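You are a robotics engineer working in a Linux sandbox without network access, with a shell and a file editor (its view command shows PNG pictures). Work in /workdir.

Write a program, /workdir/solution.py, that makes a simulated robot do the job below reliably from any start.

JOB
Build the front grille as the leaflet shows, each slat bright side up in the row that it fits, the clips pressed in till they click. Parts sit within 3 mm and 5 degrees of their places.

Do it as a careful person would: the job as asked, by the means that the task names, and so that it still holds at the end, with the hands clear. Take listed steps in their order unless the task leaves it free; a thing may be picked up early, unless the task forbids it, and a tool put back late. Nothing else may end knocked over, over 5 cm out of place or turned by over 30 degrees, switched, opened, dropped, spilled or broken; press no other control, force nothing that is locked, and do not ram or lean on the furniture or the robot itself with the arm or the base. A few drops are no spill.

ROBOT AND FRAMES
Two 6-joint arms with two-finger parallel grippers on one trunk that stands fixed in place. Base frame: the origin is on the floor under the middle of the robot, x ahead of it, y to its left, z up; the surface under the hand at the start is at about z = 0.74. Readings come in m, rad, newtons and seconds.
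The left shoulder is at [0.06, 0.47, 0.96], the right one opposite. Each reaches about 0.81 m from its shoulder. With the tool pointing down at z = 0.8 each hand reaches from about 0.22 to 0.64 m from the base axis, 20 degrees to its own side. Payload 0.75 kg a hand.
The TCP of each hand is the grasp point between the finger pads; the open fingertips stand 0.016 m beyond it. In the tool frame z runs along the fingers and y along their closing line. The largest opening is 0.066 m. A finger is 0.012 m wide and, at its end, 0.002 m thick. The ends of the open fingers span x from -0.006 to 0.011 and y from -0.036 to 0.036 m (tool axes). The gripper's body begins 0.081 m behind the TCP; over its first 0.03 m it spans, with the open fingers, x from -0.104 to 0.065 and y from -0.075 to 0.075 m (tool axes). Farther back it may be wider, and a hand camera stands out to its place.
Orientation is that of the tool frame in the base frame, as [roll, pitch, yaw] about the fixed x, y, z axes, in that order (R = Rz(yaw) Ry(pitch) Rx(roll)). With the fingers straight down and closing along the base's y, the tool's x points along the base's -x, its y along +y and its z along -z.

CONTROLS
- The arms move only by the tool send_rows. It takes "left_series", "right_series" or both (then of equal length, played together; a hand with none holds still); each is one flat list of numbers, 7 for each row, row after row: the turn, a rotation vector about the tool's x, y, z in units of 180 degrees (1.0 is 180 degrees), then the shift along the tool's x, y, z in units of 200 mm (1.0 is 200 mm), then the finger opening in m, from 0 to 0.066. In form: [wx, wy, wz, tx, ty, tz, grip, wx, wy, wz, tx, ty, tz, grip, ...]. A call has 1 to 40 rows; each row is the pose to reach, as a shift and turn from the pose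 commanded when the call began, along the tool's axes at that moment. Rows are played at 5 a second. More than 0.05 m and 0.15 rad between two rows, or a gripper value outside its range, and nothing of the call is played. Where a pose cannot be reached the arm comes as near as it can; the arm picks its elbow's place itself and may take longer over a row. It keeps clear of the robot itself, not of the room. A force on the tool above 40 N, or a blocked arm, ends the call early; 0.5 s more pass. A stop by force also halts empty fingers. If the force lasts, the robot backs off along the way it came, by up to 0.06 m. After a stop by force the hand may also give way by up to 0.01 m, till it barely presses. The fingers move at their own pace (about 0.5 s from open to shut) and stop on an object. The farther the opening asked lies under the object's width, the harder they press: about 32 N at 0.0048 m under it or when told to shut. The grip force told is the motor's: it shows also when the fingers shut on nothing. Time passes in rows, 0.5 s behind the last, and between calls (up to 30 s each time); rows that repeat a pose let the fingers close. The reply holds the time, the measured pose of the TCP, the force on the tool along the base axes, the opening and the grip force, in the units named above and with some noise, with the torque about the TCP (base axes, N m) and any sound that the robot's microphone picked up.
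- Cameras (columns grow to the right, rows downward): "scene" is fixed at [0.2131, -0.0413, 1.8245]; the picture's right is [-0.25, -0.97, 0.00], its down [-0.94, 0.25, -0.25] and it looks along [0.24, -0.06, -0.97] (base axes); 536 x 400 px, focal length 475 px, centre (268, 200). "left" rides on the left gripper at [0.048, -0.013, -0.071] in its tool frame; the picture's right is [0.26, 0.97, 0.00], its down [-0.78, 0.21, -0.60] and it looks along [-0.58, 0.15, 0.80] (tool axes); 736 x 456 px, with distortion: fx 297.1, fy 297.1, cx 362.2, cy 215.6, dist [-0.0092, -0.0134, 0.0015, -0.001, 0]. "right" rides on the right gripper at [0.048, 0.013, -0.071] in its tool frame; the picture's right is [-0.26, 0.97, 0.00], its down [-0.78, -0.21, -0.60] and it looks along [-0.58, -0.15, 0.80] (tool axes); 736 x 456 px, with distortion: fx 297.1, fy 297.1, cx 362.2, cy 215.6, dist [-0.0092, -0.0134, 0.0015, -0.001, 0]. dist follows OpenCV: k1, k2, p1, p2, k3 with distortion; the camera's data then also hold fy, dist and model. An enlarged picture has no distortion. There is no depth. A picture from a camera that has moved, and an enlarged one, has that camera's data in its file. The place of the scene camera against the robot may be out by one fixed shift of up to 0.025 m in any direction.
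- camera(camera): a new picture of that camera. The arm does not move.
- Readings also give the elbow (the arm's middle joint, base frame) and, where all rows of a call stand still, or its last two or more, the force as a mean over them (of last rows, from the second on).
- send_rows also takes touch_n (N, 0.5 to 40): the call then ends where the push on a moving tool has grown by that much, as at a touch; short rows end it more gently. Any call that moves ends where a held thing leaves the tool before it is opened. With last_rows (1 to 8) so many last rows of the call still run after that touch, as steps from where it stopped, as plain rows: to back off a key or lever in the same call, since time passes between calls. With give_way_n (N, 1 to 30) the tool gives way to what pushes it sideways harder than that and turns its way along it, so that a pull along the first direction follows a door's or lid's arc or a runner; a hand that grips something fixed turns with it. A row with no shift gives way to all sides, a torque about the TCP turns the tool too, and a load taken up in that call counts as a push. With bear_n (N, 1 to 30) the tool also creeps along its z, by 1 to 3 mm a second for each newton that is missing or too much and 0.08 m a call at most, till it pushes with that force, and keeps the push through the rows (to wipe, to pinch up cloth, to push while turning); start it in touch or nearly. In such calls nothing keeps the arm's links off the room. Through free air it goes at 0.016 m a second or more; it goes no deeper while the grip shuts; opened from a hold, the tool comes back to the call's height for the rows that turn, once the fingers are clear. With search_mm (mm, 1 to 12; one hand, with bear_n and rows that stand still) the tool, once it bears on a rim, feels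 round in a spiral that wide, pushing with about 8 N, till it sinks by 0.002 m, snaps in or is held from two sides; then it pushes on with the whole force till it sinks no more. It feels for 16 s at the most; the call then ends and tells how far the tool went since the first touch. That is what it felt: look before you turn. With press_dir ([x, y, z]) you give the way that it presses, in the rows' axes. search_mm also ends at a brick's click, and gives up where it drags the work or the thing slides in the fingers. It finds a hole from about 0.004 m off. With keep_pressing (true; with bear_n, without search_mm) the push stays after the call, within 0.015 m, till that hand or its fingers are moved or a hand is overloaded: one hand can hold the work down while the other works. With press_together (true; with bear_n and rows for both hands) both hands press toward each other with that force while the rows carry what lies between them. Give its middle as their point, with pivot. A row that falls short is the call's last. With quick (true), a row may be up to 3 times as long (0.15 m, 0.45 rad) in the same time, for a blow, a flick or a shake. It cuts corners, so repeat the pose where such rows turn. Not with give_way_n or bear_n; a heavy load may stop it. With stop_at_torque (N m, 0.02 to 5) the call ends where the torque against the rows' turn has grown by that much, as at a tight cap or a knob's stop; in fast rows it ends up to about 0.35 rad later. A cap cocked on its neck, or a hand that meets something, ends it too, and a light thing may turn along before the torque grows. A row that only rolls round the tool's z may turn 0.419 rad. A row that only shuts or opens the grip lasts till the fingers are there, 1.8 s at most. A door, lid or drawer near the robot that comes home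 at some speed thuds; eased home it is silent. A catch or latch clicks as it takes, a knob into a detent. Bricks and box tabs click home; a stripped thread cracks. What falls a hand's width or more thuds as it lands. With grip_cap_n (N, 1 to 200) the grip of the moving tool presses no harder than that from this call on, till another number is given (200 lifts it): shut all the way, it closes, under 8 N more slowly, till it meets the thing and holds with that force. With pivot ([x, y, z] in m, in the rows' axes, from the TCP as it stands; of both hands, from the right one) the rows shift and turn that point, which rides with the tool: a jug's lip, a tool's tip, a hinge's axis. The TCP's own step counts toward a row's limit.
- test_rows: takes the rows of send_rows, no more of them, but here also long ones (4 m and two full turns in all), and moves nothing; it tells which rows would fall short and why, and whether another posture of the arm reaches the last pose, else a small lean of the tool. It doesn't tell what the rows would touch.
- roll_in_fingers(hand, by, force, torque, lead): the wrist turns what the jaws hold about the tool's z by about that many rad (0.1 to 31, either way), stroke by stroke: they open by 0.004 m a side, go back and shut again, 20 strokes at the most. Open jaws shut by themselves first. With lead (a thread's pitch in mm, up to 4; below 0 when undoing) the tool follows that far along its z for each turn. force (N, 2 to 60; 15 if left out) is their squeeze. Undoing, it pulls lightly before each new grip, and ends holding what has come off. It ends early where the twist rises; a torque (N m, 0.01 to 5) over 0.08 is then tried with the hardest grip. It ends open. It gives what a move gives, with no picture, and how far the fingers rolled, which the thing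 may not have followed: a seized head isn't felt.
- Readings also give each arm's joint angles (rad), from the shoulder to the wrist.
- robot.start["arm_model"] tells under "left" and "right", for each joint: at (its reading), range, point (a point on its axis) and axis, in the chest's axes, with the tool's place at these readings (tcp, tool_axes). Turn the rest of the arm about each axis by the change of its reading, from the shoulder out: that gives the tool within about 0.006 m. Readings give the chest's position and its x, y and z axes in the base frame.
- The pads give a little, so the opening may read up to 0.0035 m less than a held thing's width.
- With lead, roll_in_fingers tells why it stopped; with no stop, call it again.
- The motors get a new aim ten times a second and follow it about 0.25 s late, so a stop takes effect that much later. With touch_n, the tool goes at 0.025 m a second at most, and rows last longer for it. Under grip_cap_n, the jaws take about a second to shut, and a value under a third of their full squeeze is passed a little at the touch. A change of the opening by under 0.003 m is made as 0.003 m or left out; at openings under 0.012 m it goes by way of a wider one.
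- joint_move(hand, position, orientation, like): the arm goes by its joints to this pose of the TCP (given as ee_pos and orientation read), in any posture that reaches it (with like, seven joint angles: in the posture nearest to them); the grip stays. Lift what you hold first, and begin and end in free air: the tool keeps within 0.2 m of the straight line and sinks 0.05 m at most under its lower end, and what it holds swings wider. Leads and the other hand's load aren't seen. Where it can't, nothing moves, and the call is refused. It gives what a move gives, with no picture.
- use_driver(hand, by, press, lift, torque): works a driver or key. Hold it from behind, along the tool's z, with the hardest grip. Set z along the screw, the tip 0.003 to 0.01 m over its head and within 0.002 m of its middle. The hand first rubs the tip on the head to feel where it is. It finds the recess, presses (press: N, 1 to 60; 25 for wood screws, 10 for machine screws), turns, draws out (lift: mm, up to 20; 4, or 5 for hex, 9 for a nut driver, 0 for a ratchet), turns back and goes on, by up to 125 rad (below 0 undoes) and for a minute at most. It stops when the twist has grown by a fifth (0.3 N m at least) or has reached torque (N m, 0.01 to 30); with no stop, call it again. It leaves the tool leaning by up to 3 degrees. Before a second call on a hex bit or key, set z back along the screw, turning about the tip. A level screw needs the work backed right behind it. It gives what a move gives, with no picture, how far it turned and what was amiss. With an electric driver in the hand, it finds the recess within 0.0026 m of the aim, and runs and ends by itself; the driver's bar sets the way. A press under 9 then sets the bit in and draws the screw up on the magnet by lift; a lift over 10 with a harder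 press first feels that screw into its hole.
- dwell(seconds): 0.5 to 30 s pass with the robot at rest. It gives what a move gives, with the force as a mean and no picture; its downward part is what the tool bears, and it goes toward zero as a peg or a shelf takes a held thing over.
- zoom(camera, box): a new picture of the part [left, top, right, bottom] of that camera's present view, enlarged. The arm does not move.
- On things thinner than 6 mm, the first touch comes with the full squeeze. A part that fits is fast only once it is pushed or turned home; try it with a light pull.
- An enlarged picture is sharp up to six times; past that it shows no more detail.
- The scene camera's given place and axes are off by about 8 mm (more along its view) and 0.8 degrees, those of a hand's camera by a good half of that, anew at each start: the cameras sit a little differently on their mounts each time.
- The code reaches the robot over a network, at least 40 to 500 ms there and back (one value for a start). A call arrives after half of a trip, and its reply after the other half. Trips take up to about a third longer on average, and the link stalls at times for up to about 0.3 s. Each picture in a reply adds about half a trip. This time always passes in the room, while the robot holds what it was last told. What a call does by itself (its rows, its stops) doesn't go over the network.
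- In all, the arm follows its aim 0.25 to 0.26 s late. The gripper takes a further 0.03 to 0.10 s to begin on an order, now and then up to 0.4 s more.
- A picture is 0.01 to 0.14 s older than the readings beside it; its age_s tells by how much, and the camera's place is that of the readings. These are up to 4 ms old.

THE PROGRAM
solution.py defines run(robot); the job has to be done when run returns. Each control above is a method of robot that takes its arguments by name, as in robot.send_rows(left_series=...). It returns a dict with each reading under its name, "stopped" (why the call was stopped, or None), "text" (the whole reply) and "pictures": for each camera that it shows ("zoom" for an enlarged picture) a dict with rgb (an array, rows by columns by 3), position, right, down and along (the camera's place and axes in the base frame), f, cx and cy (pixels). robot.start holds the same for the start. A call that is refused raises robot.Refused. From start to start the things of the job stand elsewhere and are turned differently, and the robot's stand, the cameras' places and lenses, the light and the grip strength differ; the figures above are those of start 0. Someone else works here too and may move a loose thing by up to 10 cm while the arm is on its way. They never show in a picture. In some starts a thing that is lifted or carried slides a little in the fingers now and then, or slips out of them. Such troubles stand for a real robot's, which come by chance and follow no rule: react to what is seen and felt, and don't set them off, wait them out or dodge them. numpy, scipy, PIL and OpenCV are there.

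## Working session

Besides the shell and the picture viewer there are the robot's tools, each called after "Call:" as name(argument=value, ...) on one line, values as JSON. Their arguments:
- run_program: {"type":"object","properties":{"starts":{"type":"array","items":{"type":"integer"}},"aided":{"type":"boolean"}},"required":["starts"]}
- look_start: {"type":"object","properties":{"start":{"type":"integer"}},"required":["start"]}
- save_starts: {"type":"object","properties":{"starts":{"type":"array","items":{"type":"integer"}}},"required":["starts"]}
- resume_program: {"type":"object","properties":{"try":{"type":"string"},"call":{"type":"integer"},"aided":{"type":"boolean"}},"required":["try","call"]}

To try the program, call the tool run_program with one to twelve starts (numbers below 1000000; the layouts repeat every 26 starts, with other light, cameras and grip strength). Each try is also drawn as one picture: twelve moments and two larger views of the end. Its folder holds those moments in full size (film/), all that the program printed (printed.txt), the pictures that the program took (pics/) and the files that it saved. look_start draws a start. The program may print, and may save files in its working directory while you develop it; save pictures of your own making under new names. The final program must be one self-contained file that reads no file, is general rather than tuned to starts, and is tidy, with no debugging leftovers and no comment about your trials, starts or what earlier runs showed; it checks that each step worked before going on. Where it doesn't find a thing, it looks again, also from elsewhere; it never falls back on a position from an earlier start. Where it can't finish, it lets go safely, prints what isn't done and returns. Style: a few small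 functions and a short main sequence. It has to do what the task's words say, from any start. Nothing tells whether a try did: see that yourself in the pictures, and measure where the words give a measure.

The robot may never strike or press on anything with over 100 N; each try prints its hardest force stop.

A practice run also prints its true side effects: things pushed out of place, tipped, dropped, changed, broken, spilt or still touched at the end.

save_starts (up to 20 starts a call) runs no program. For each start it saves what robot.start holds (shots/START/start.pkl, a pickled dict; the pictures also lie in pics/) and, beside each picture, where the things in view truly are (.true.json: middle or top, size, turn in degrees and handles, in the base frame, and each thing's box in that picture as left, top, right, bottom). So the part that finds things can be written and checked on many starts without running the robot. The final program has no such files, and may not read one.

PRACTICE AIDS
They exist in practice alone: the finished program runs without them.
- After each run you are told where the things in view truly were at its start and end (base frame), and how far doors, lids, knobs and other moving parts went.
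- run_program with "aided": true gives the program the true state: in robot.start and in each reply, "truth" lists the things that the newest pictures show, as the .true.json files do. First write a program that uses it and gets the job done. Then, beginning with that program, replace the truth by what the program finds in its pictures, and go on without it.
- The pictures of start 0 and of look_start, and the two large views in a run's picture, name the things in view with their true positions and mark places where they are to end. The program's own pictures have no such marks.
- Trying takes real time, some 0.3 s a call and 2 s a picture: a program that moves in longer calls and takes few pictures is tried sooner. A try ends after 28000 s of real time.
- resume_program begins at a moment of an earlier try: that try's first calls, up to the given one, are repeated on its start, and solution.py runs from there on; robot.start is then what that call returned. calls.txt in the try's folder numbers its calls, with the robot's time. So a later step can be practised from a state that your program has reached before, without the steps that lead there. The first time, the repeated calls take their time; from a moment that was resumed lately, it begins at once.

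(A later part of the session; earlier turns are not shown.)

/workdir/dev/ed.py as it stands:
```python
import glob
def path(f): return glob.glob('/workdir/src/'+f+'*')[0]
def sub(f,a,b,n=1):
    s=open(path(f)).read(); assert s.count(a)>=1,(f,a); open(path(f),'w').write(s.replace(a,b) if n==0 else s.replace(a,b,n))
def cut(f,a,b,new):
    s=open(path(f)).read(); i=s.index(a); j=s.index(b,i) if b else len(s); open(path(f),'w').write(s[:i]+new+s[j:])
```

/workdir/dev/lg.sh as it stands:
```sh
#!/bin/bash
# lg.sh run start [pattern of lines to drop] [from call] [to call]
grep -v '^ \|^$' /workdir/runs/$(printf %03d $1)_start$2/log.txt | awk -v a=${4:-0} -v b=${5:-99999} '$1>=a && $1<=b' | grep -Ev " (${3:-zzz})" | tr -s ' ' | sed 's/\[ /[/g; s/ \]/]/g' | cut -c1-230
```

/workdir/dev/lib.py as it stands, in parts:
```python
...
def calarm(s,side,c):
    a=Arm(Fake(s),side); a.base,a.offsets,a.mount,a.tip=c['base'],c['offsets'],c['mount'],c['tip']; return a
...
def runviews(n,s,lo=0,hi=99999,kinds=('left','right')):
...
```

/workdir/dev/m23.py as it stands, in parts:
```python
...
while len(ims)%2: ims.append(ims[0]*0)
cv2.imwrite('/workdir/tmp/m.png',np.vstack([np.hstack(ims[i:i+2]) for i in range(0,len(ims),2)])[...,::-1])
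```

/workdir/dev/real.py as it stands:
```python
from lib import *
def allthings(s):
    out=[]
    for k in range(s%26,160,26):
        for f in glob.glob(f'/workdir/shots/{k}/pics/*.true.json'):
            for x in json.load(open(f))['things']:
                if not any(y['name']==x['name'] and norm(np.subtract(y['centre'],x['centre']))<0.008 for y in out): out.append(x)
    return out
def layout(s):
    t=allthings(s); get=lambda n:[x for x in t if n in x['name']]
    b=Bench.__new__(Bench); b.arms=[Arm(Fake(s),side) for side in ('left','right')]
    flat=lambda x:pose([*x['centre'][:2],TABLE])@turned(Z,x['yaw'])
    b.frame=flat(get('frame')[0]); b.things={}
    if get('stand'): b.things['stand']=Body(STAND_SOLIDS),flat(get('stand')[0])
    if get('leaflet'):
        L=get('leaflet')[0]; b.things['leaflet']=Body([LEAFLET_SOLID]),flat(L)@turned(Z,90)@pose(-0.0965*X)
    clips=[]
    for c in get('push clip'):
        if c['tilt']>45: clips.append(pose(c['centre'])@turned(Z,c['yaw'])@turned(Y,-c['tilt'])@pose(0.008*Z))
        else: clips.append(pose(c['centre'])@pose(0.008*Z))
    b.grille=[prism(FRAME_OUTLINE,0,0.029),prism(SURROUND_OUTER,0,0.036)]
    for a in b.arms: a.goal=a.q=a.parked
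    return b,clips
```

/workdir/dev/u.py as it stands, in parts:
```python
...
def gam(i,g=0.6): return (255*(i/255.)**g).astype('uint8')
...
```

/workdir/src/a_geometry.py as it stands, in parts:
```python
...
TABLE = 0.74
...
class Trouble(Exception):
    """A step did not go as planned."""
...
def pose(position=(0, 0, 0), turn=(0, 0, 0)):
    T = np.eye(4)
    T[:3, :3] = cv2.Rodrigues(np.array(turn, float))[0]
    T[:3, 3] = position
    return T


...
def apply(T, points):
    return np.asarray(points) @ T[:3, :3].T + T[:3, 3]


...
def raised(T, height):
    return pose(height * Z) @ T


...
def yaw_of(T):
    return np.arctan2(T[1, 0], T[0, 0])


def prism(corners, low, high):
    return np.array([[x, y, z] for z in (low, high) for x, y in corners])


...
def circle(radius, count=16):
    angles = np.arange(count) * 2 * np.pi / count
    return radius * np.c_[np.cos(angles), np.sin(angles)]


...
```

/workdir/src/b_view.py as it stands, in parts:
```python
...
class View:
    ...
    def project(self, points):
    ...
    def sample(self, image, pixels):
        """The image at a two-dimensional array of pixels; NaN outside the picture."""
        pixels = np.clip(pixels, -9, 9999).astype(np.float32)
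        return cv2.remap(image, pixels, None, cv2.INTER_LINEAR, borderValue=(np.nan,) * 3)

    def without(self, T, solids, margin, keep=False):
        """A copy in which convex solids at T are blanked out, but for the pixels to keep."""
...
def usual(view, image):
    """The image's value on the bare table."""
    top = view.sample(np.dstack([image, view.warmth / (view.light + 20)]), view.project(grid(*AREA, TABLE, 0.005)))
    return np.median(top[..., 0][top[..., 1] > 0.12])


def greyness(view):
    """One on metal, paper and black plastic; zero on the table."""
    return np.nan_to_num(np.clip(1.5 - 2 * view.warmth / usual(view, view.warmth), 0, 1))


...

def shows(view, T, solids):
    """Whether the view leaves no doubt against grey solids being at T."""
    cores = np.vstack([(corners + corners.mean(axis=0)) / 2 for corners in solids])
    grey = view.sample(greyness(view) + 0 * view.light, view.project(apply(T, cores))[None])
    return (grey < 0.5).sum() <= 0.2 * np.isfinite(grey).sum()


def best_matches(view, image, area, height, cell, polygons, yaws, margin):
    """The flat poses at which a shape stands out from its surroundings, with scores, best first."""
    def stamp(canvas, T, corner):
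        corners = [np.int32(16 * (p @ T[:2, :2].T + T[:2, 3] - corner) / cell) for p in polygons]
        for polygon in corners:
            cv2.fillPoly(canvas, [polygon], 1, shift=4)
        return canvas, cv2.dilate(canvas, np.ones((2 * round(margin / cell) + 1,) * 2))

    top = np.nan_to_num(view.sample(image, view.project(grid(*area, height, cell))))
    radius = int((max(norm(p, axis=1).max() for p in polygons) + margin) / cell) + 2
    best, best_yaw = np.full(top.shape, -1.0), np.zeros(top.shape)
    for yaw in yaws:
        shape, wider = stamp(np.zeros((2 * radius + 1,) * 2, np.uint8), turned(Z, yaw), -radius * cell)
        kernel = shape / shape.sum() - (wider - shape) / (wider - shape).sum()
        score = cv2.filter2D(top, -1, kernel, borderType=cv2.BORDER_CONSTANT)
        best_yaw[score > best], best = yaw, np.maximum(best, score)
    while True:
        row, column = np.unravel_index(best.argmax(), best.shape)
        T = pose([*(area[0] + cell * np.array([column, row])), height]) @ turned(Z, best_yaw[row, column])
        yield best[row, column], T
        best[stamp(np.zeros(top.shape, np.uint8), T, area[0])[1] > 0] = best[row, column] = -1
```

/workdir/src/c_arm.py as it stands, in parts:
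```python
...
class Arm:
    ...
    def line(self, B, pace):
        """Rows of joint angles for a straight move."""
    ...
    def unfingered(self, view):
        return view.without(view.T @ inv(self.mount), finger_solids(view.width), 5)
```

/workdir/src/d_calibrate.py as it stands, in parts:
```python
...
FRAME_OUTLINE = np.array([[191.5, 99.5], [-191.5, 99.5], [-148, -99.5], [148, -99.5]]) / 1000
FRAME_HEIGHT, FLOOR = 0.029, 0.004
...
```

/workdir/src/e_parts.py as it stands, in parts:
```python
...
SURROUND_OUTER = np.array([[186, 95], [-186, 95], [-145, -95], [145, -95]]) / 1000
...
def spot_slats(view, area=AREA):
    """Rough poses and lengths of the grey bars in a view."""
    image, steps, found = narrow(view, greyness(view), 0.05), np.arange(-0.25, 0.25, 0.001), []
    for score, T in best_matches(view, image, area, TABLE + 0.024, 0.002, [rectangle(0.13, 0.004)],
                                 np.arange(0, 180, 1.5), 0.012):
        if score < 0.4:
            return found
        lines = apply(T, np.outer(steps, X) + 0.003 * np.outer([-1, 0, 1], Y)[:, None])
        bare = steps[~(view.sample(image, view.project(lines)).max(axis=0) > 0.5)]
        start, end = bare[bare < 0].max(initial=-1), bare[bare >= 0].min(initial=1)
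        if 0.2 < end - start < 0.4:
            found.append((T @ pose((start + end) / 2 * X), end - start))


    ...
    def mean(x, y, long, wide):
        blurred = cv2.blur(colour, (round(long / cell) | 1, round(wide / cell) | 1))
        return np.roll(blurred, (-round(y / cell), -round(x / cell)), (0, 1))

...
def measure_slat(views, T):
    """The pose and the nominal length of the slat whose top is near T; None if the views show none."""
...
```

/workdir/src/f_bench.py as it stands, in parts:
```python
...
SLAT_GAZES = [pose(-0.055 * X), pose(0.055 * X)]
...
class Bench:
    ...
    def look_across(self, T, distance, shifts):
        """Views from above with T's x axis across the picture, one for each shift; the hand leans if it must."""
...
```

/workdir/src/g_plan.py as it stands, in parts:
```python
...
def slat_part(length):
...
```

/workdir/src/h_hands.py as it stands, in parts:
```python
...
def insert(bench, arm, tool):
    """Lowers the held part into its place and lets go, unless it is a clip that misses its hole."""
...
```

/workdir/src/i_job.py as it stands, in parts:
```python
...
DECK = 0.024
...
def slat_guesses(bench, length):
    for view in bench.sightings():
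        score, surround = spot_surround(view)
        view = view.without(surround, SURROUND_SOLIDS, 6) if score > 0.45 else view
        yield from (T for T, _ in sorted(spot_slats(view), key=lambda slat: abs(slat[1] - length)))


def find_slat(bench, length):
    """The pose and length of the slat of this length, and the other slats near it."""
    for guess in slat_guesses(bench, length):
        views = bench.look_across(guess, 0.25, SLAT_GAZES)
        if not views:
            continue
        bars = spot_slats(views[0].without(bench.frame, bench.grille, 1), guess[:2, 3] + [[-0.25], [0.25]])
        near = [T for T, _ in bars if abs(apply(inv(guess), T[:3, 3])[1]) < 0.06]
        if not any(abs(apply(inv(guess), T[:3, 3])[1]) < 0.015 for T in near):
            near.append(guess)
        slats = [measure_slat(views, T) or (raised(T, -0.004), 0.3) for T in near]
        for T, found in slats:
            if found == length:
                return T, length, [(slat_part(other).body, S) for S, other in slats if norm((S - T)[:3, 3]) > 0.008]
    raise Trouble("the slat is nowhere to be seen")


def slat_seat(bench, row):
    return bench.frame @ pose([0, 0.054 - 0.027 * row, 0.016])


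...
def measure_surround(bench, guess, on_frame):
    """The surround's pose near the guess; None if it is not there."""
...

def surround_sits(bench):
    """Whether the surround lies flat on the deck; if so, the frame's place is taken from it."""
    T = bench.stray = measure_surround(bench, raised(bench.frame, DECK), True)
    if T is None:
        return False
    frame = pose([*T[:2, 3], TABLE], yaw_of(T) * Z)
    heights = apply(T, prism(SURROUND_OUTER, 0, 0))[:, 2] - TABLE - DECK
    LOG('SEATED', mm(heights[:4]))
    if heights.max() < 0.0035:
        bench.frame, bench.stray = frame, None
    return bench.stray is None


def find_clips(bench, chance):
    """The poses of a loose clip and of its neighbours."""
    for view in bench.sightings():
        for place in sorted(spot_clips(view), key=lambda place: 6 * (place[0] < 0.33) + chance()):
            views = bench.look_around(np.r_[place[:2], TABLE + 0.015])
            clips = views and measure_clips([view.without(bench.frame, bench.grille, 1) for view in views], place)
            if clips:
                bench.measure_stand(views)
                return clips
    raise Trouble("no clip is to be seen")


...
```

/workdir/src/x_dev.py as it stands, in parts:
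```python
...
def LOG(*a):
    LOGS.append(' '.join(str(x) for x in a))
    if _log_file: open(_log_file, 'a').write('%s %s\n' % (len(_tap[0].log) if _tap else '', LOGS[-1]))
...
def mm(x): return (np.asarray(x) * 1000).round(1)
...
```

Call:
run_program(starts=[135,129], aided=true)

```text
start 135: the program ran to its end; ended at 1779 s after 870 calls; force stops 0; side effects: none; picture: runs/043_start135/film.png
truly, at the start (base frame, m): grille frame middle [0.425, -0.113, 0.755], turned -94.0 degrees; shortest grille slat middle [0.416, 0.201, 0.76], turned -9.0 degrees; short grille slat middle [0.434, 0.32, 0.76], turned -9.0 degrees; medium grille slat middle [0.41, 0.161, 0.76], turned -9.0 degrees; long grille slat middle [0.422, 0.241, 0.76], turned -9.0 degrees; longest grille slat middle [0.428, 0.28, 0.76], turned -9.0 degrees; grille surround middle [0.499, -0.449, 0.747], turned 180.0 degrees; push clip middle [0.614, -0.02, 0.766], turned -90.0 degrees; push clip middle [0.614, -0.075, 0.766], turned -90.0 degrees; push clip middle [0.615, -0.13, 0.766], turned -90.0 degrees; push clip middle [0.579, -0.262, 0.747], turned 1.0 degrees; slat rest middle [0.422, 0.241, 0.746], turned -9.0 degrees; clip stand middle [0.614, -0.103, 0.757], turned -90.0 degrees
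truly, at the end (base frame, m): grille frame middle [0.425, -0.111, 0.755], turned -94.0 degrees; shortest grille slat middle [0.371, -0.106, 0.756], turned 86.0 degrees; short grille slat middle [0.398, -0.108, 0.756], turned 86.0 degrees; medium grille slat middle [0.425, -0.11, 0.756], turned 86.0 degrees; long grille slat middle [0.452, -0.113, 0.756], turned 86.0 degrees; longest grille slat middle [0.479, -0.115, 0.756], turned 86.0 degrees; grille surround middle [0.499, -0.449, 0.747], turned 180.0 degrees; push clip middle [0.331, -0.218, 0.771], turned 102.0 degrees; push clip middle [0.349, 0.01, 0.771], turned -62.0 degrees; push clip middle [0.498, -0.268, 0.771], turned -95.0 degrees; push clip middle [0.521, 0.034, 0.771], turned -98.0 degrees

start 129: the program ran to its end; ended at 1356 s after 717 calls; force stops 0; side effects: none; picture: runs/043_start129/film.png
truly, at the start (base frame, m): grille frame middle [0.415, 0.0, 0.755], turned -95.0 degrees; shortest grille slat middle [0.451, 0.328, 0.76], turned -7.0 degrees; short grille slat middle [0.465, 0.447, 0.76], turned -7.0 degrees; medium grille slat middle [0.446, 0.288, 0.76], turned -7.0 degrees; long grille slat middle [0.456, 0.367, 0.76], turned -7.0 degrees; longest grille slat middle [0.46, 0.407, 0.76], turned -7.0 degrees; grille surround middle [0.541, -0.427, 0.747], turned 168.0 degrees; push clip middle [0.543, 0.104, 0.747], turned -71.0 degrees; push clip middle [0.584, 0.035, 0.752], turned 20.0 degrees; push clip middle [0.58, -0.063, 0.766], turned -85.0 degrees; push clip middle [0.599, -0.195, 0.747], turned 76.0 degrees; clip stand middle [0.578, -0.035, 0.757], turned -85.0 degrees
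truly, at the end (base frame, m): grille frame middle [0.415, 0.0, 0.755], turned -95.0 degrees; shortest grille slat middle [0.451, 0.328, 0.76], turned -7.0 degrees; short grille slat middle [0.465, 0.447, 0.76], turned -7.0 degrees; medium grille slat middle [0.446, 0.288, 0.76], turned -7.0 degrees; long grille slat middle [0.456, 0.367, 0.76], turned -7.0 degrees; longest grille slat middle [0.46, 0.407, 0.76], turned -7.0 degrees; grille surround middle [0.541, -0.427, 0.747], turned 168.0 degrees; push clip middle [0.543, 0.104, 0.747], turned -71.0 degrees; push clip middle [0.584, 0.035, 0.752], turned 20.0 degrees; push clip middle [0.58, -0.063, 0.766], turned -85.0 degrees; push clip middle [0.599, -0.195, 0.747], turned 76.0 degrees; clip stand middle [0.578, -0.035, 0.757], turned -85.0 degrees; leaflet middle [0.781, 0.064, 0.873], turned -86.0 degrees
NOT DONE slat 1 is not in place
```

```bash
cd /workdir && python3 dev/sm.py 43 | cut -c1-1200; dev/lg.sh 43 135 | grep -E -A12 "===== the surround 0" | cut -c1-150; dev/lg.sh 43 135 | grep " surround"; dev/lg.sh 43 129 'travel' 0 200
```

```text
129 25 | s1@89 T(the slat is nowhere to be seen) | s1'@169 T(the slat is nowhere to be seen) | s1''@248 T(the slat is nowhere to be seen) | s1'''@327 T(the slat is nowhere to be seen) | s1''''@406 p5/0 T(the fingers did not get hold of the p) | s1'''''@480 T(the slat is nowhere to be seen) | s1''''''@559 T(the slat is nowhere to be seen) | s1'''''''@638 T(the slat is nowhere to be seen)
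    NOT DONE slat 1 is not in place
135 5 | s1@89 p19/1 p17/1 p4/0 | s2@193 p19/1 p17/1 p6/0 | s3@260 T(the slat is nowhere to be seen) | s3'@357 p14/0 p8/0 | s4@440 p9/0 p4/0 | s5@491 p7/0 p6/0 | S@552 p0/0 T(the part is no longer where it was se) | c1@574 p12/0 p1/0 click | c2@650 p9/0 p1/0 click | c3@723 p18/0 p1/0 click | c4@796 p10/0 p4/0 click
    
552 ===== the surround 0
557 things 0.71 [-0.1 -0.2 -1.3] [0.81 0.87 0.82]
563 surround 0.97 [-0.5 3. -1.1 -5.7 1.9 -9.8]
563 plan 0.1 r [0. -85. 7.] 0 c0.0 0.032; r [0. -85. 7.] 0 c0.0 0.029;
566 TROUBLE the part is no longer where it was seen
574 surround 0.81 [-0.3 -0.4 -17.1 2.7 12.9 -0.9]
574 SEATED [-18.6 -18. -15.6 -16.1]
574 ===== clip 1 0
580 surround 0.8 [-0.1 0.6 -17.1 1.8 13.5 1.2]
580 SEATED [-18.6 -18.3 -15.7 -16.]
585 things 0.7 [0.3 -0.3 -1.6] [0.81 0.88 0.83]
585 around r [-0.25 -0.15 0.96] 1.2 1.09; l [-0.25 0.43 0.87] 1.9 0.98; r [-0. -0.5 0.87] 1.9 0.96;
596 clip 1.0 0.99 [612. -16.3 33.3] [0. 0. 1.]
552 ===== the surround 0
563 surround 0.97 [-0.5 3. -1.1 -5.7 1.9 -9.8]
574 surround 0.81 [-0.3 -0.4 -17.1 2.7 12.9 -0.9]
580 surround 0.8 [-0.1 0.6 -17.1 1.8 13.5 1.2]
657 surround 0.8 [0.2 -0.3 -16.8 0.5 10.8 0.1]
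729 surround 0.83 [-0.2 -0.6 -17.4 7.6 9. -2.7]
802 surround 0.8 [-0.6 0. -16.9 1.7 11.5 -0.9]
6 things 0.95 [-0. 0. 0.] [0.77 0.7 0.09]
79 things 0.97 [-0. 0. -0.2] [0.78 0.71 0.09]
79 calibrated left 11 [0.7 0.8 1.8 0.7 1. 1.1 1.2 0.8 0.6 0.3 0.4]
79 calibrated right 11 [1.2 1.9 1.2 0.9 1.2 1.3 1.4 1.8 1.4 2.4 1.2]
84 fingers 1.0 [-0. 0.1 0.5 0.5 0.7 -0.9]
89 fingers 0.98 [-0.2 0.1 0.7 0.1 -0.4 -8.9]
89 ===== slat 1 0
95 things 0.98 [0. 0. -0.1] [0.78 0.71 0.08]
104 shine 0.88 [5.9 5.3 5.3 4.8]
104 slat 292.4 0 26.0 -6.8
104 shine 0.55 [2.5 5.4 2.6 5.2]
104 slat 258.5 0 15.0 77.4
113 shine 0.9 [6.3 5.8 5.5 5.4]
113 slat 304.4 0 26.5 -3.3
119 shine 0.94 [2.5 5.6 2.2 5.4]
119 slat 256.2 0 30.0 31.2
119 shine 0.91 [5.9 5.4 5.2 5.]
119 slat 280.4 0 26.5 -3.6
125 shine 0.9 [3.8 5.5 3.7 5.]
125 slat 284.6 0 35.0 -63.3
125 shine 0.63 [2.6 5.5 2.9 5.2]
125 slat 243.7 0 29.0 -16.4
131 shine 0.85 [6. 5.4 5.6 4.9]
131 slat 293.6 0 25.0 -6.8
131 shine 0.53 [2.7 5.6 3. 5.3]
131 slat 252.9 0 27.0 -23.7
137 shine 0.92 [3.9 5.4 3.9 4.9]
137 slat 306.0 0 24.0 6.5
137 shine 0.68 [2.5 5.3 2.6 5.1]
137 slat 226.6 0 29.0 -35.3
147 shine 0.9 [5. 4.2 5.1 4.3]
147 slat 290.0 0 13.5 -3.4
161 shine 0.9 [4.9 3.6 5.2 3.6]
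161 slat 336.9 0 13.5 -3.0
161 TROUBLE the slat is nowhere to be seen
169 frame 0.96 [-0.1 -0. 1.5]
169 shine 0.15 [2.5 3.6 2.9 4.1]
169 slat 372.0 -90.0 28.5 2.7
169 SEATED None
169 ===== slat 1 1
174 things 0.98 [0.2 0. -1.6] [0.77 0.72 0.09]
183 shine 0.88 [6. 5.5 5.3 5.]
183 slat 293.6 0 25.5 -3.4
183 shine 0.49 [2.6 5.5 2.8 5.3]
183 slat 253.3 0 27.5 -11.8
192 shine 0.89 [5.9 5.5 5.1 5.]
192 slat 304.4 0 26.5 -3.3
198 shine 1.01 [2.5 5.6 2.3 5.3]
198 slat 311.4 0 19.0 96.3
198 shine 0.9 [5.8 5.4 5.1 5.]
198 slat 280.0 0 26.5 -3.6
```

```bash
cd /workdir && cat > dev/m24.py <<'E'
from lib import *
import warnings; warnings.simplefilter('ignore')
ims=[]
vs,o=runviews(43,135,566,566); v=vs[0]; c,S,T,_=[x for x in o['confirm'] if x[0]==566][0]
a=calarm(135,v.side,o['cal'][v.side]); u=a.unfingered(v)
im=gam(v.rgb).copy(); cores=np.vstack([(c+c.mean(axis=0))/2 for c in S])
g=u.sample(greyness(u)+0*u.light,u.project(apply(T,cores))[None])[0]; print(g.round(1),usual(u,u.warmth))
for p,x in zip(u.project(apply(T,cores)),g): cv2.circle(im,(int(p[0]),int(p[1])),3,(0,255,0) if x>0.5 else (255,0,0),-1)
ims+=[im,np.dstack([np.uint8(255*greyness(u))]*3)]
vs,o=runviews(43,129,96,112)
for v in vs:
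    u=calarm(129,v.side,o['cal'][v.side]).unfingered(v).without(o['frame'],[prism(FRAME_OUTLINE,0,FRAME_HEIGHT)],1); im=gam(np.nan_to_num(u.rgb)).copy()
    for T,L in spot_slats(u): cv2.line(im,*[tuple(int(a) for a in v.project(apply(T,k*L/2*X))) for k in (1,-1)],(0,255,0),1)
    cv2.putText(im,str(v.call),(5,20),0,0.7,(255,0,0),2); ims.append(im)
ims=[cv2.resize(i,(640,397)) for i in ims]
while len(ims)%3: ims.append(ims[0]*0)
cv2.imwrite('/workdir/tmp/m.png',np.vstack([np.hstack(ims[i:i+3]) for i in range(0,len(ims),3)])[...,::-1])
E
cd dev; python3 m24.py
```

```text
[nan nan nan nan nan nan nan nan nan nan nan 0.3 nan nan nan 1.  1.  1.  0.2 0.2 1.  1.  1.  1.  1.  nan nan 1.  1.  nan nan 1. ] 48.82379
```

View /workdir/tmp/m.png

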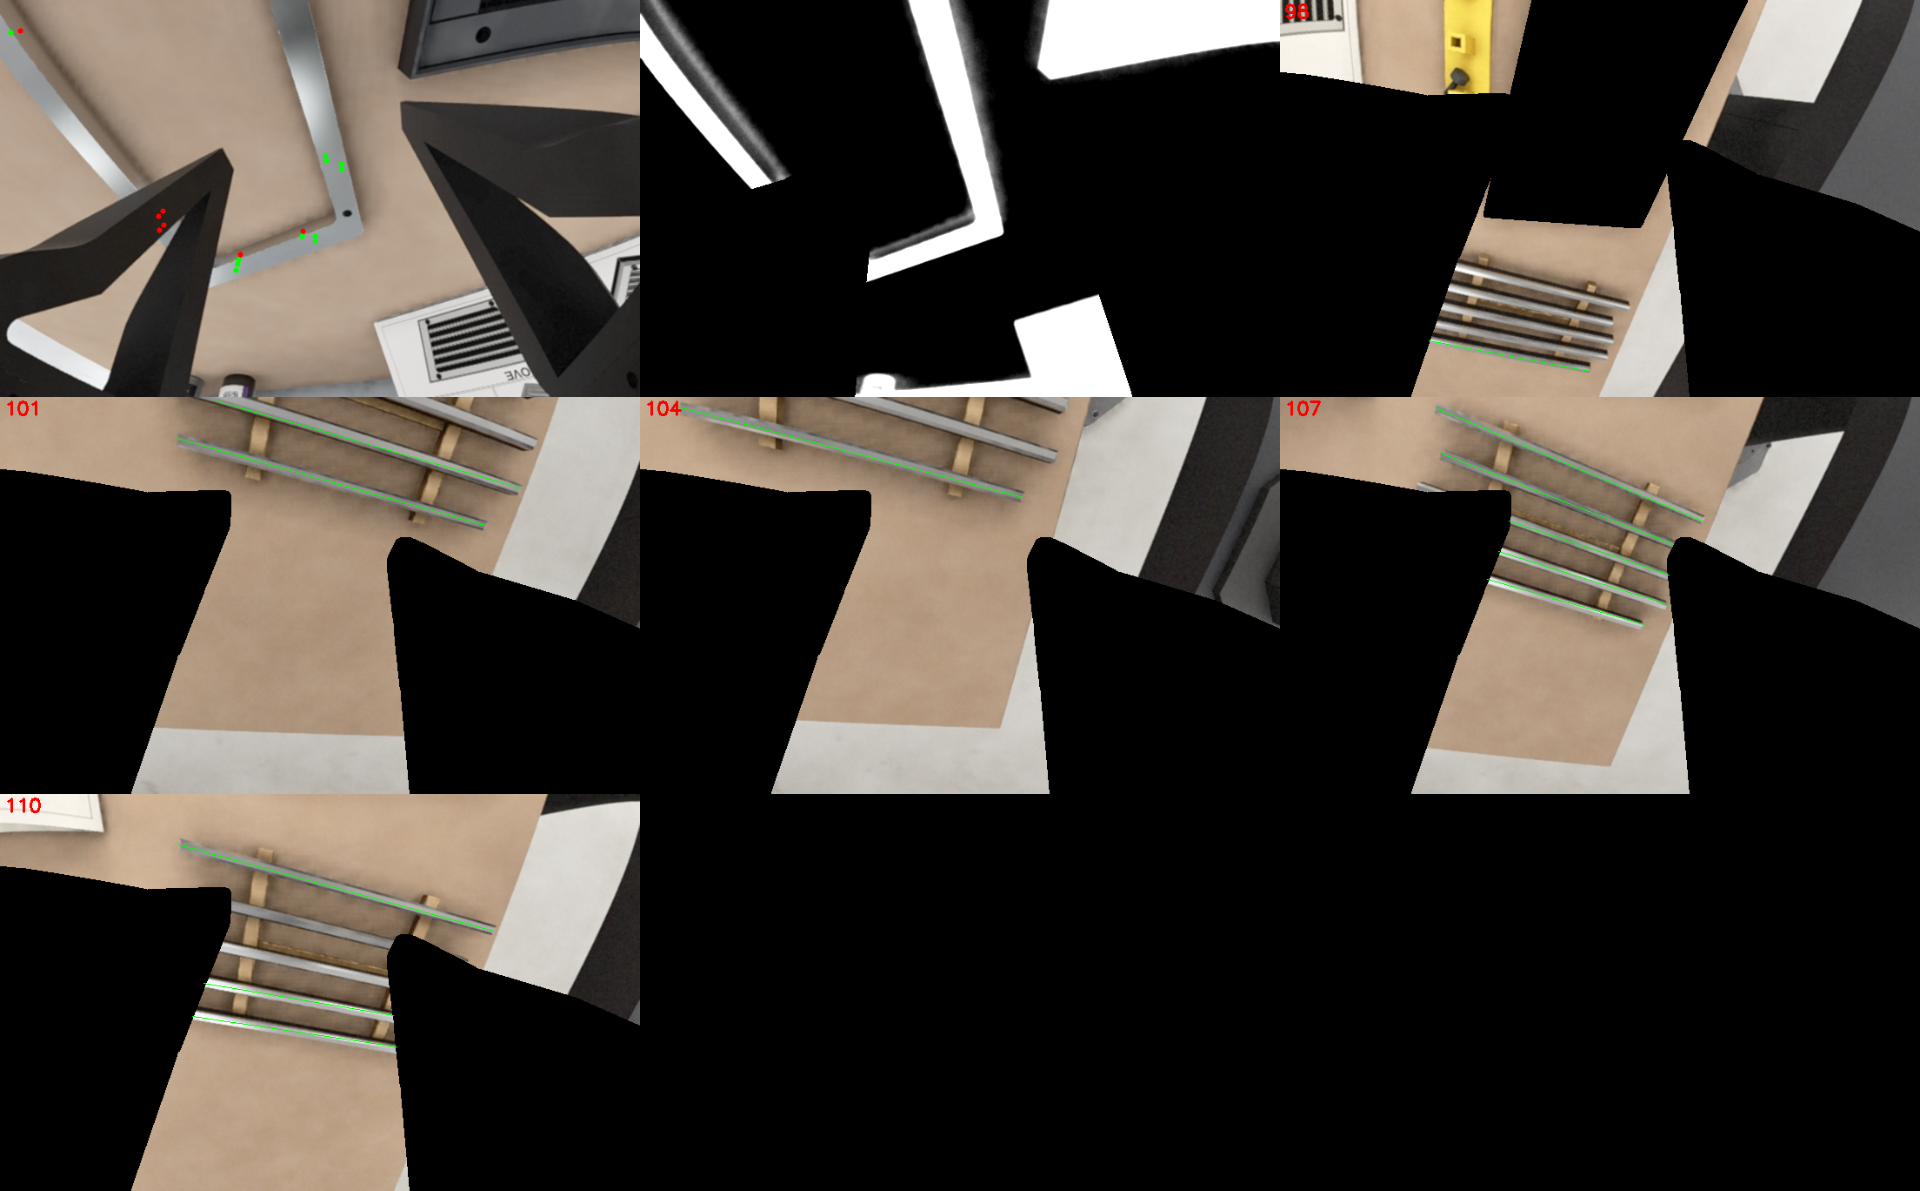

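```bash
cd /workdir && cat > dev/m24.py <<'E'
from lib import *
import warnings; warnings.simplefilter('ignore')
ims=[]; n,s=int(sys.argv[1]),int(sys.argv[2])
for c in sys.argv[3:]:
    vs,o=runviews(n,s,int(c),int(c)); v=vs[0]
    u=calarm(s,v.side,o['cal'][v.side]).unfingered(v).without(o['frame'],[prism(FRAME_OUTLINE,0,FRAME_HEIGHT)],1); im=gam(np.nan_to_num(u.rgb)).copy()
    for T,L in spot_slats(u): cv2.line(im,*[tuple(int(a) for a in v.project(apply(T,k*L/2*X))) for k in (1,-1)],(0,255,0),1)
    cv2.putText(im,str(v.call),(5,20),0,0.7,(255,0,0),2); ims.append(im)
ims=[cv2.resize(i,(640,397))[:260] for i in ims]
while len(ims)%3: ims.append(ims[0]*0)
cv2.imwrite('/workdir/tmp/m.png',np.vstack([np.hstack(ims[i:i+3]) for i in range(0,len(ims),3)])[...,::-1])
E
cd dev; python3 m24.py 43 129 122 125 134 137 140 144; ./lg.sh 43 129 'travel|shine' 406 480
```

```text
406 frame 0.96 [-0. 0.5 0.]
406 slat 372.4 -90.0 29.0 10.7
406 SEATED None
406 ===== slat 1 4
411 things 0.97 [0.1 0.1 -1.5] [0.77 0.71 0.09]
420 slat 292.8 0 26.0 -6.8
420 slat 254.7 0 21.5 35.3
429 slat 303.6 0 27.0 0.0
435 slat 309.6 0 21.5 87.2
435 slat 280.8 0 26.0 -7.1
441 slat 291.7 0 29.5 -24.0
441 slat 243.3 0 29.5 -20.6
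447 slat 292.4 0 26.0 -6.8
447 slat 252.8 0 25.0 0.0
453 slat 327.9 0 15.5 64.0
453 slat 229.3 0 23.0 17.4
453 plan 5.4 l [-1. 0. -4.9] 11 c1.2 0.022; l [-1. 0. -4.9] 11 c4.1 0.019;
461 settle [0.6 0.4 -0.3 -0.6 0.9 2.7]
462 miss [2. 0.1 -0.] 1.9
466 settle [0.1 -0.6 -0.2 1.7 3.6 -4.8]
467 miss [0.4 -0.8 0.1] 0.6
468 grip 200 17.0 32.2 877.9
468 closed left 17.0 10.0 [-0.2 -0.7 -0.2 0.9 -4.2 -0.7]
470 TROUBLE the fingers did not get hold of the part
480 frame 0.92 [-0.3 -0.2 -0.]
480 slat 371.6 -90.0 26.5 -8.1
480 SEATED None
480 ===== slat 1 5Traceback (most recent call last):
  File "/workdir/dev/m24.py", line 5, in <module>
    vs,o=runviews(n,s,int(c),int(c)); v=vs[0]
                                        ~~^^^
IndexError: list index out of range
```

View /workdir/tmp/m.png

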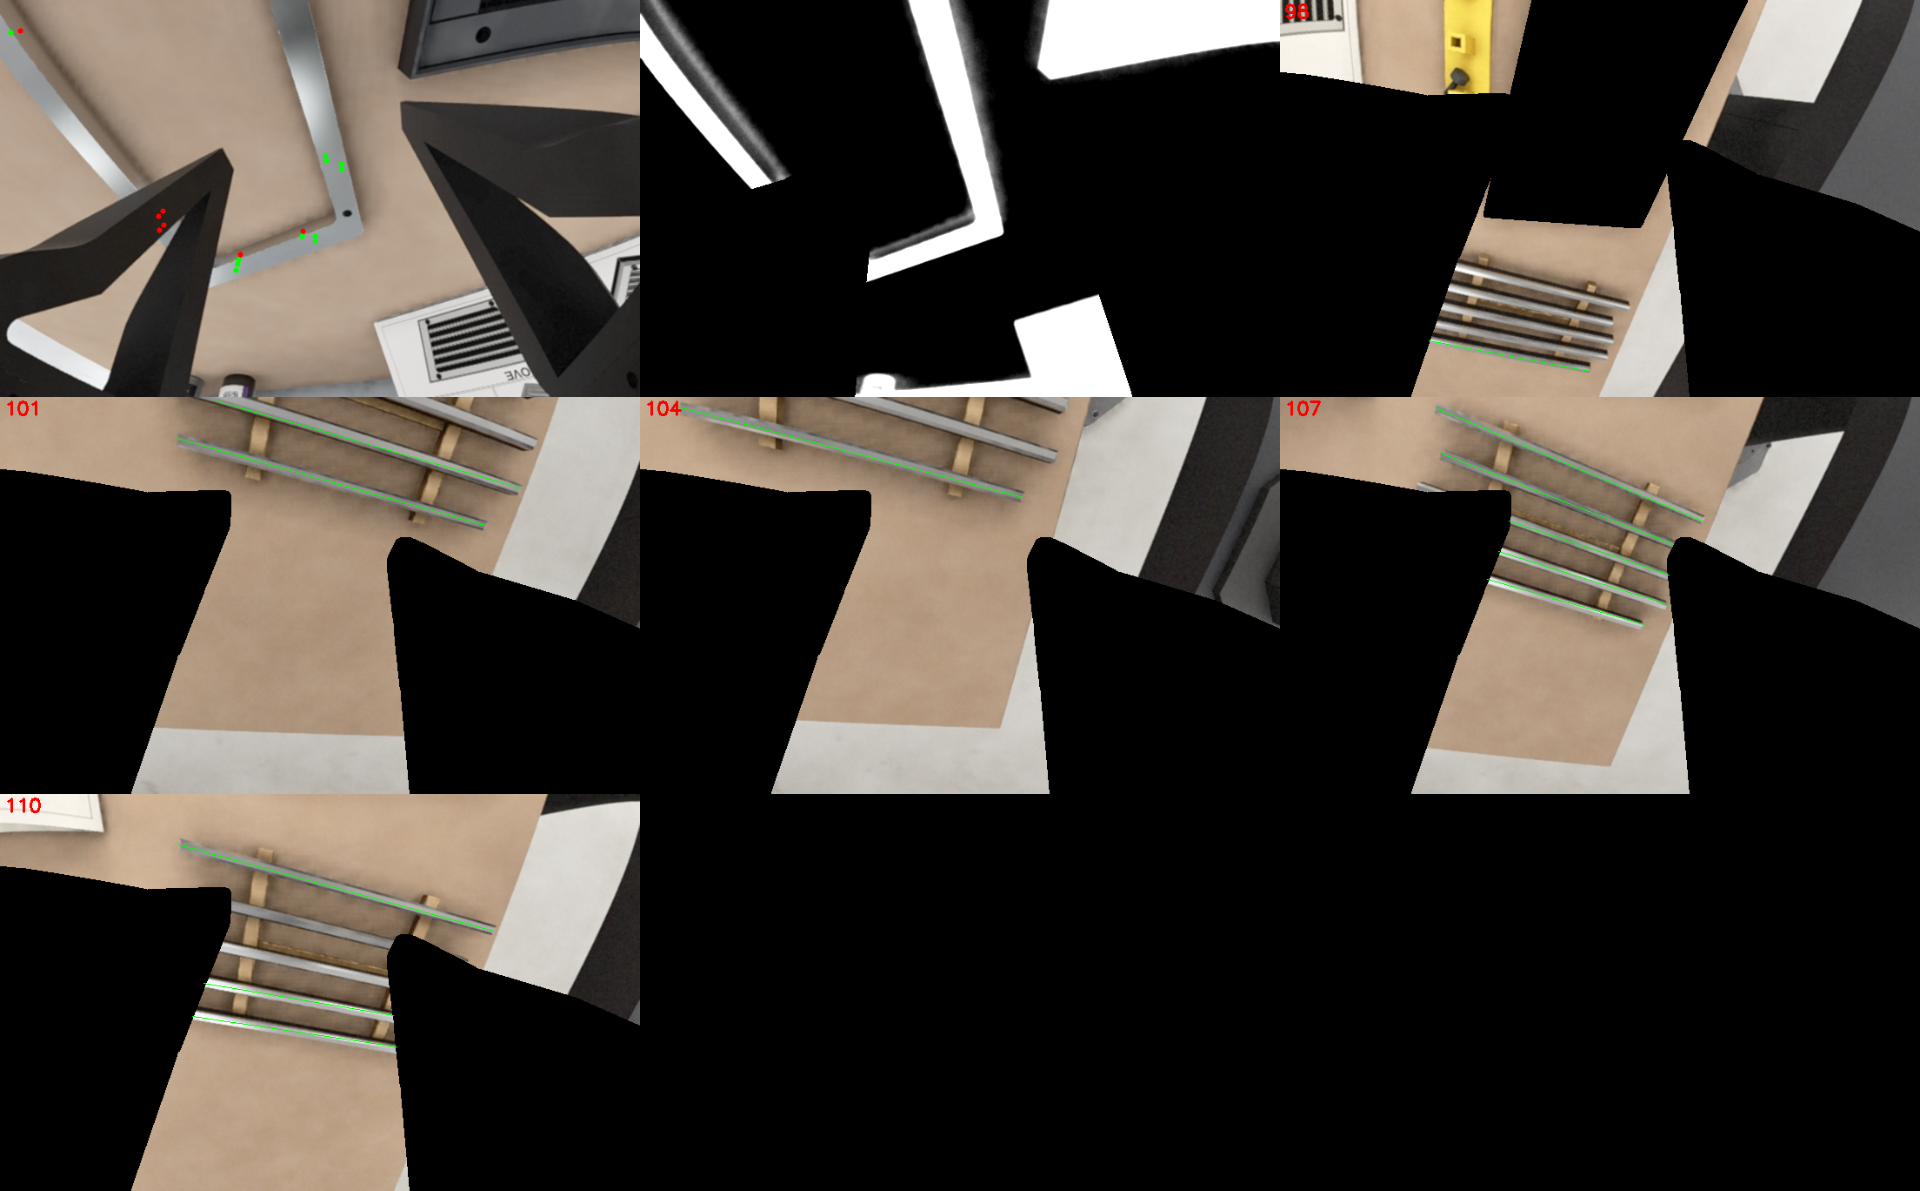

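```bash
cd /workdir/dev; rm ../tmp/m.png; python3 m24.py 43 129 122 125 134 137 116 119
```

```text
(no output)
```

View /workdir/tmp/m.png

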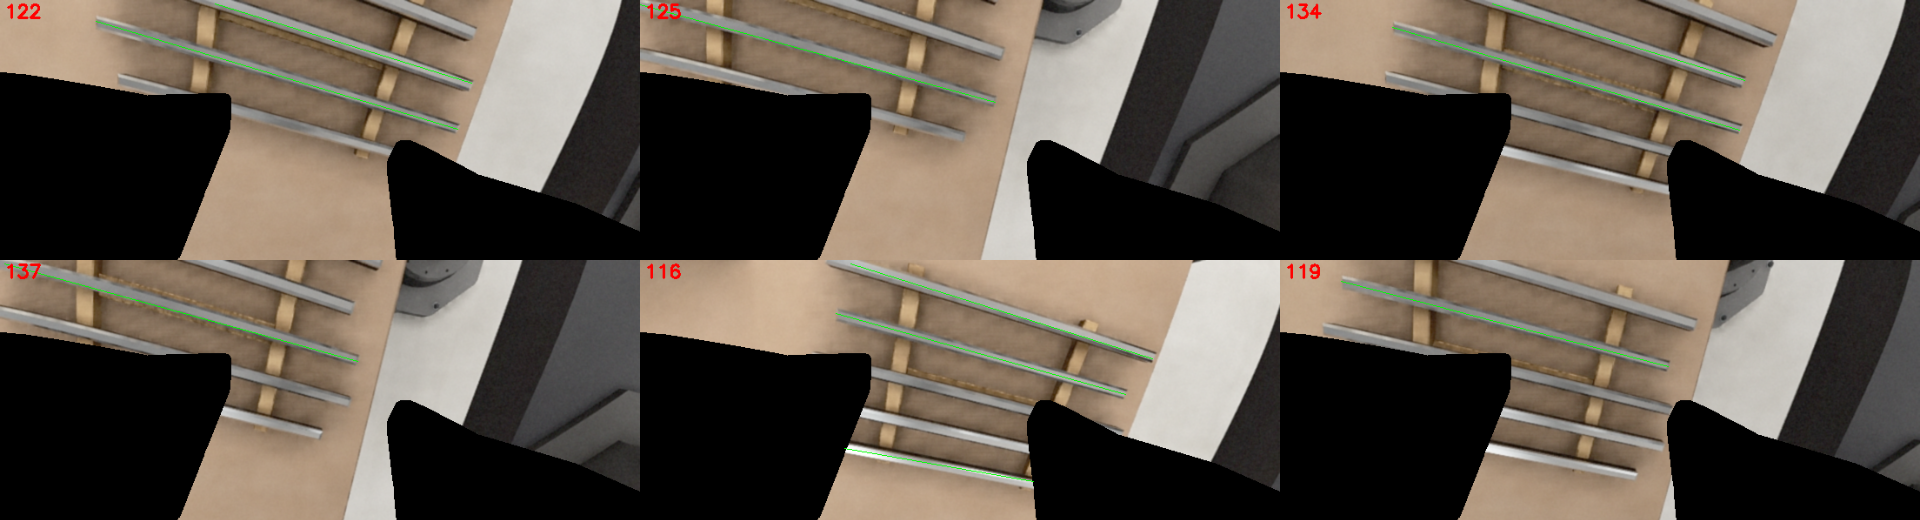

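```bash
cd /workdir && python3 - <<'E'
import sys; sys.path.insert(0,'dev')
from ed import *
sub('e_','''                                 np.arange(0, 180, 1.5), 0.012):
        if score < 0.4:''','''                                 np.arange(0, 180, 1.5), min(0.02, 0.012 / view.T[2, 2] ** 2)):
        if score < 0.3:''')
cut('b_','def shows','def best_matches','''def shows(view, T, solids):
    """Whether the view leaves little doubt against grey solids being at T."""
    cores = [apply(T, (corners + corners.mean(axis=0)) / 2) for corners in solids]
    tops = np.vstack([core[core[:, 2] > core[:, 2].mean()] for core in cores])
    grey = view.sample(greyness(view) + 0 * view.light, view.project(tops)[None])
    return (grey < 0.5).sum() <= 0.3 * np.isfinite(grey).sum()


''')
cut('i_','def find_slat','def slat_seat','''def look_at_bar(bench, guess, again=True):
    """Views centred on the bar at the guess, and the poses of that bar and of those beside it."""
    views = bench.look_across(guess, 0.25, SLAT_GAZES)
    if not views:
        return [], []
    bars = spot_slats(views[0].without(bench.frame, bench.grille, 1), guess[:2, 3] + [[-0.25], [0.25]])
    aside = [(abs(apply(inv(guess), T[:3, 3])[1]), T) for T, _ in bars]
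    bar = next((T for distance, T in aside if distance < 0.015), guess)
    if again and norm((bar - guess)[:2, 3]) > 0.02:
        return look_at_bar(bench, bar, False)
    return views, [bar] + [T for distance, T in aside if distance < 0.06 and T is not bar]


def find_slat(bench, length):
    """The pose and length of the slat of this length, and the other slats near it."""
    for guess in slat_guesses(bench, length):
        views, bars = look_at_bar(bench, guess)
        slats = [measure_slat(views, T) or (raised(T, -0.004), 0.3) for T in bars]
        for T, found in slats:
            if found == length:
                return T, length, [(slat_part(other).body, S) for S, other in slats if norm((S - T)[:3, 3]) > 0.008]
    raise Trouble("the slat is nowhere to be seen")


''')
cut('i_','def surround_sits','def find_clips','''def surround_sits(bench):
    """Whether the surround lies flat on the deck; if so, the frame's place is taken from it."""
    T, bench.stray = measure_surround(bench, raised(bench.frame, DECK), True), None
    if T is None:
        return False
    heights = apply(T, prism(SURROUND_OUTER, 0, 0))[:, 2] - TABLE - DECK
    LOG('SEATED', mm(heights[:4]))
    if abs(heights).max() < 0.0035:
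        bench.frame = pose([*T[:2, 3], TABLE], yaw_of(T) * Z)
        return True
    if heights.mean() > 0:
        bench.stray = T
    return False


''')
E
cd dev && python3 m22.py "[(41,129),(41,124),(37,49)]+[(42,s) for s in (107,109,111,112,135,140,145,151,154)]" | sed 's/ .*slats/ slats/; s/clips.*//'; grep -h "SEATED \[" ../runs/03[4-7]*/log.txt ../runs/041*/log.txt| tr -d '[]' | awk 'NF==6{m=9;for(i=3;i<=6;i++)if($i<m)m=$i; print m}' | sort -n | head -8 | tr '\n' ' '; ./lg.sh 43 135 'travel|shine|settle|miss|low|grip' 89 450 | grep -E "slat|plan|====" | cut -c1-150
```

```text
129 slats [(6, 300), (7, 311)] 
124 slats [(9, 294), (5, 306), (6, 322), (6, 333), (5, 284)] 
49 slats [(5, 353), (27, 308), (5, 338), (5, 328), (273, 214), (3, 300), (32, 227)] 
107 slats [(11, 293), (2, 310), (0, 333), (5, 325), (4, 289), (23, 292)] 
109 slats [(4, 314), (5, 304), (4, 327), (5, 293), (4, 339)] 
111 slats [(3, 339), (15, 295), (6, 313), (5, 327), (3, 292)] 
112 slats [(13, 294), (3, 334), (3, 285), (9, 321), (10, 308)] 
135 slats [(6, 298), (18, 282)] 
140 slats [(16, 298), (4, 333), (5, 309), (1, 324), (1, 288)] 
145 slats [(10, 287), (10, 262), (24, 282), (19, 282), (9, 268)] 
151 slats [(10, 295), (1, 309), (5, 334), (5, 321), (5, 287)] 
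154 slats [(6, 298), (2, 309), (5, 286), (8, 334), (3, 321)] 
-3.1 -2.9 -2.9 -2.8 -2.8 -2.7 -2.7 -2.7 89 ===== slat 1 0
101 slat 291.6 0 27.0 -6.9
110 slat 274.7 0 33.5 -47.3
110 slat 316.0 0 26.5 -3.2
116 slat 290.4 0 28.0 -6.9
116 slat 300.6 0 18.0 79.8
122 slat 314.6 0 15.0 63.6
122 slat 280.0 0 26.5 -3.6
128 slat 292.7 0 16.0 -82.0
137 slat 325.3 0 16.0 55.3
137 slat 328.4 0 26.0 0.0
137 plan 19.2 l [-2. 0. -4.6] 24 c1.7 0.022; r [-32.3 0. -4.2] 33 c0.0 None; r [-32.3 0. -4.2] 33 c6.3 0.019;
153 plan 17.4 l [-1.9 0. -4.1] 24 c0.0 None; r [-32.3 0. -4.2] 33 c0.0 None; r [-32.3 0. -4.2] 33 c6.3 0.019;
166 plan 4.5 r [-31.1 0. -3.3] 33 c0.0 None; r [-31.1 0. -3.3] 33 c4.5 0.019;
193 slat 326.8 0 22.5 3.1
193 ===== slat 2 0
204 slat 315.2 0 27.0 -6.3
204 plan 19.1 l [-2. 0. -4.6] 24 c1.7 0.022; r [-32.3 0. -4.2] 33 c0.0 None; r [-32.3 0. -4.2] 33 c6.3 0.019;
220 plan 17.4 l [-2.4 0. -4.8] 24 c0.0 None; r [-32.3 0. -4.2] 33 c0.0 None; r [-32.3 0. -4.2] 33 c6.3 0.019;
233 plan 6.4 r [-32.6 0. -4.2] 33 c0.0 None; r [-32.6 0. -4.2] 33 c6.4 0.019;
260 slat 314.4 0 23.0 0.0
260 ===== slat 3 0
271 slat 293.6 0 25.5 -3.4
277 slat 278.4 0 28.0 -7.2
286 slat 293.2 0 25.5 -3.4
292 slat 312.0 0 17.0 51.3
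292 slat 279.2 0 27.0 -7.2
298 slat 293.0 0 15.5 -78.5
307 slat 292.4 0 26.5 -10.3
317 slat 262.0 0 15.0 7.6
324 slat 280.4 0 26.5 -10.7
333 slat 292.9 0 15.0 -75.1
339 slat 290.4 0 28.0 -13.8
349 slat 368.0 0 14.5 -2.7
349 TROUBLE the slat is nowhere to be seen
357 slat 323.5 -90.0 35.0 80.4
357 ===== slat 3 1
368 slat 291.6 0 27.5 -3.4
374 slat 279.6 0 26.5 -3.6
383 slat 293.2 0 26.0 0.0
389 slat 306.4 0 23.5 9.8
389 slat 279.6 0 26.5 -3.6
395 slat 302.8 0 27.5 -9.9
395 plan 14.3 l [33. 0. -4.6] 24 c7.6 0.022; l [33. 0. -4.6] 24 c6.8 0.019;
411 plan 8.1 l [31.8 0. -5.1] 24 c0.0 None; l [31.8 0. -5.1] 24 c8.1 0.019;
440 slat 301.2 0 24.0 -0.0
440 ===== slat 4 0
```

```bash
cd /workdir && python3 - <<'E'
import glob,numpy as np
rows=[]
for f in sorted(glob.glob('runs/03[3-7]_start*/log.txt'))+glob.glob('runs/043*/log.txt'):
    L=[l.replace('[',' ').replace(']',' ').split() for l in open(f)]
    for a,b,c in zip(L,L[1:],L[2:]):
        if a[1:2]==['shine'] and len(a)==7:
            n,roll,z,sl=map(float,b[2:6]); s=list(map(float,a[3:])); m=min(s[:2]) if roll in(0,180) else min(s[2:])
            if min(abs(np.array([327,315,303,291,279])-n))<5 and m>3.5: rows.append((m,n,roll,z,sl,'seat' if c[1]=='SEATED' else 'find',f[5:17],b[0]))
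rows.sort()
for r in rows[:26]: print(*r)
print(len(rows),np.percentile([r[0] for r in rows],[10,25,50]))
E
```

```text
3.8 278.2 0.0 32.5 32.4 find 037_start49/ 379
3.8 279.0 0.0 34.5 -68.1 find 043_start129 216
3.8 287.5 0.0 21.5 38.3 find 043_start129 295
3.8 291.7 0.0 29.5 -24.0 find 043_start129 441
3.8 292.2 0.0 31.0 -41.1 find 043_start129 515
3.9 276.7 0.0 32.0 -43.4 find 043_start129 374
3.9 288.7 0.0 31.5 -45.0 find 043_start129 283
3.9 293.0 0.0 15.5 -78.5 find 043_start135 298
3.9 293.7 0.0 18.0 54.5 find 043_start129 527
3.9 306.0 0.0 24.0 6.5 find 043_start129 137
4.1 288.8 0.0 15.0 0.0 find 043_start129 616
4.1 289.2 0.0 14.5 -3.5 find 043_start129 695
4.1 290.0 0.0 13.5 -3.4 find 043_start129 384
4.1 290.4 0.0 13.5 -3.4 find 043_start129 226
4.1 292.7 0.0 16.0 -82.0 find 043_start135 128
4.1 292.9 0.0 15.0 -75.1 find 043_start135 333
4.1 327.9 0.0 15.5 64.0 find 043_start129 453
4.2 290.0 0.0 13.5 -3.4 find 043_start129 147
4.2 316.0 0.0 26.5 -3.2 find 043_start135 110
4.3 289.6 0.0 14.0 0.0 find 043_start129 537
4.3 291.2 0.0 12.5 -3.4 find 043_start129 305
4.3 302.4 0.0 23.5 -3.3 seat 037_start51/ 241
4.3 302.8 0.0 27.5 -9.9 find 043_start135 395
4.3 315.2 0.0 27.0 -6.3 find 043_start135 204
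4.4 278.8 0.0 23.0 0.0 seat 037_start49/ 742
4.4 302.0 0.0 23.5 3.3 seat 037_start48/ 233
242 [4.4 4.8 5.1]
```

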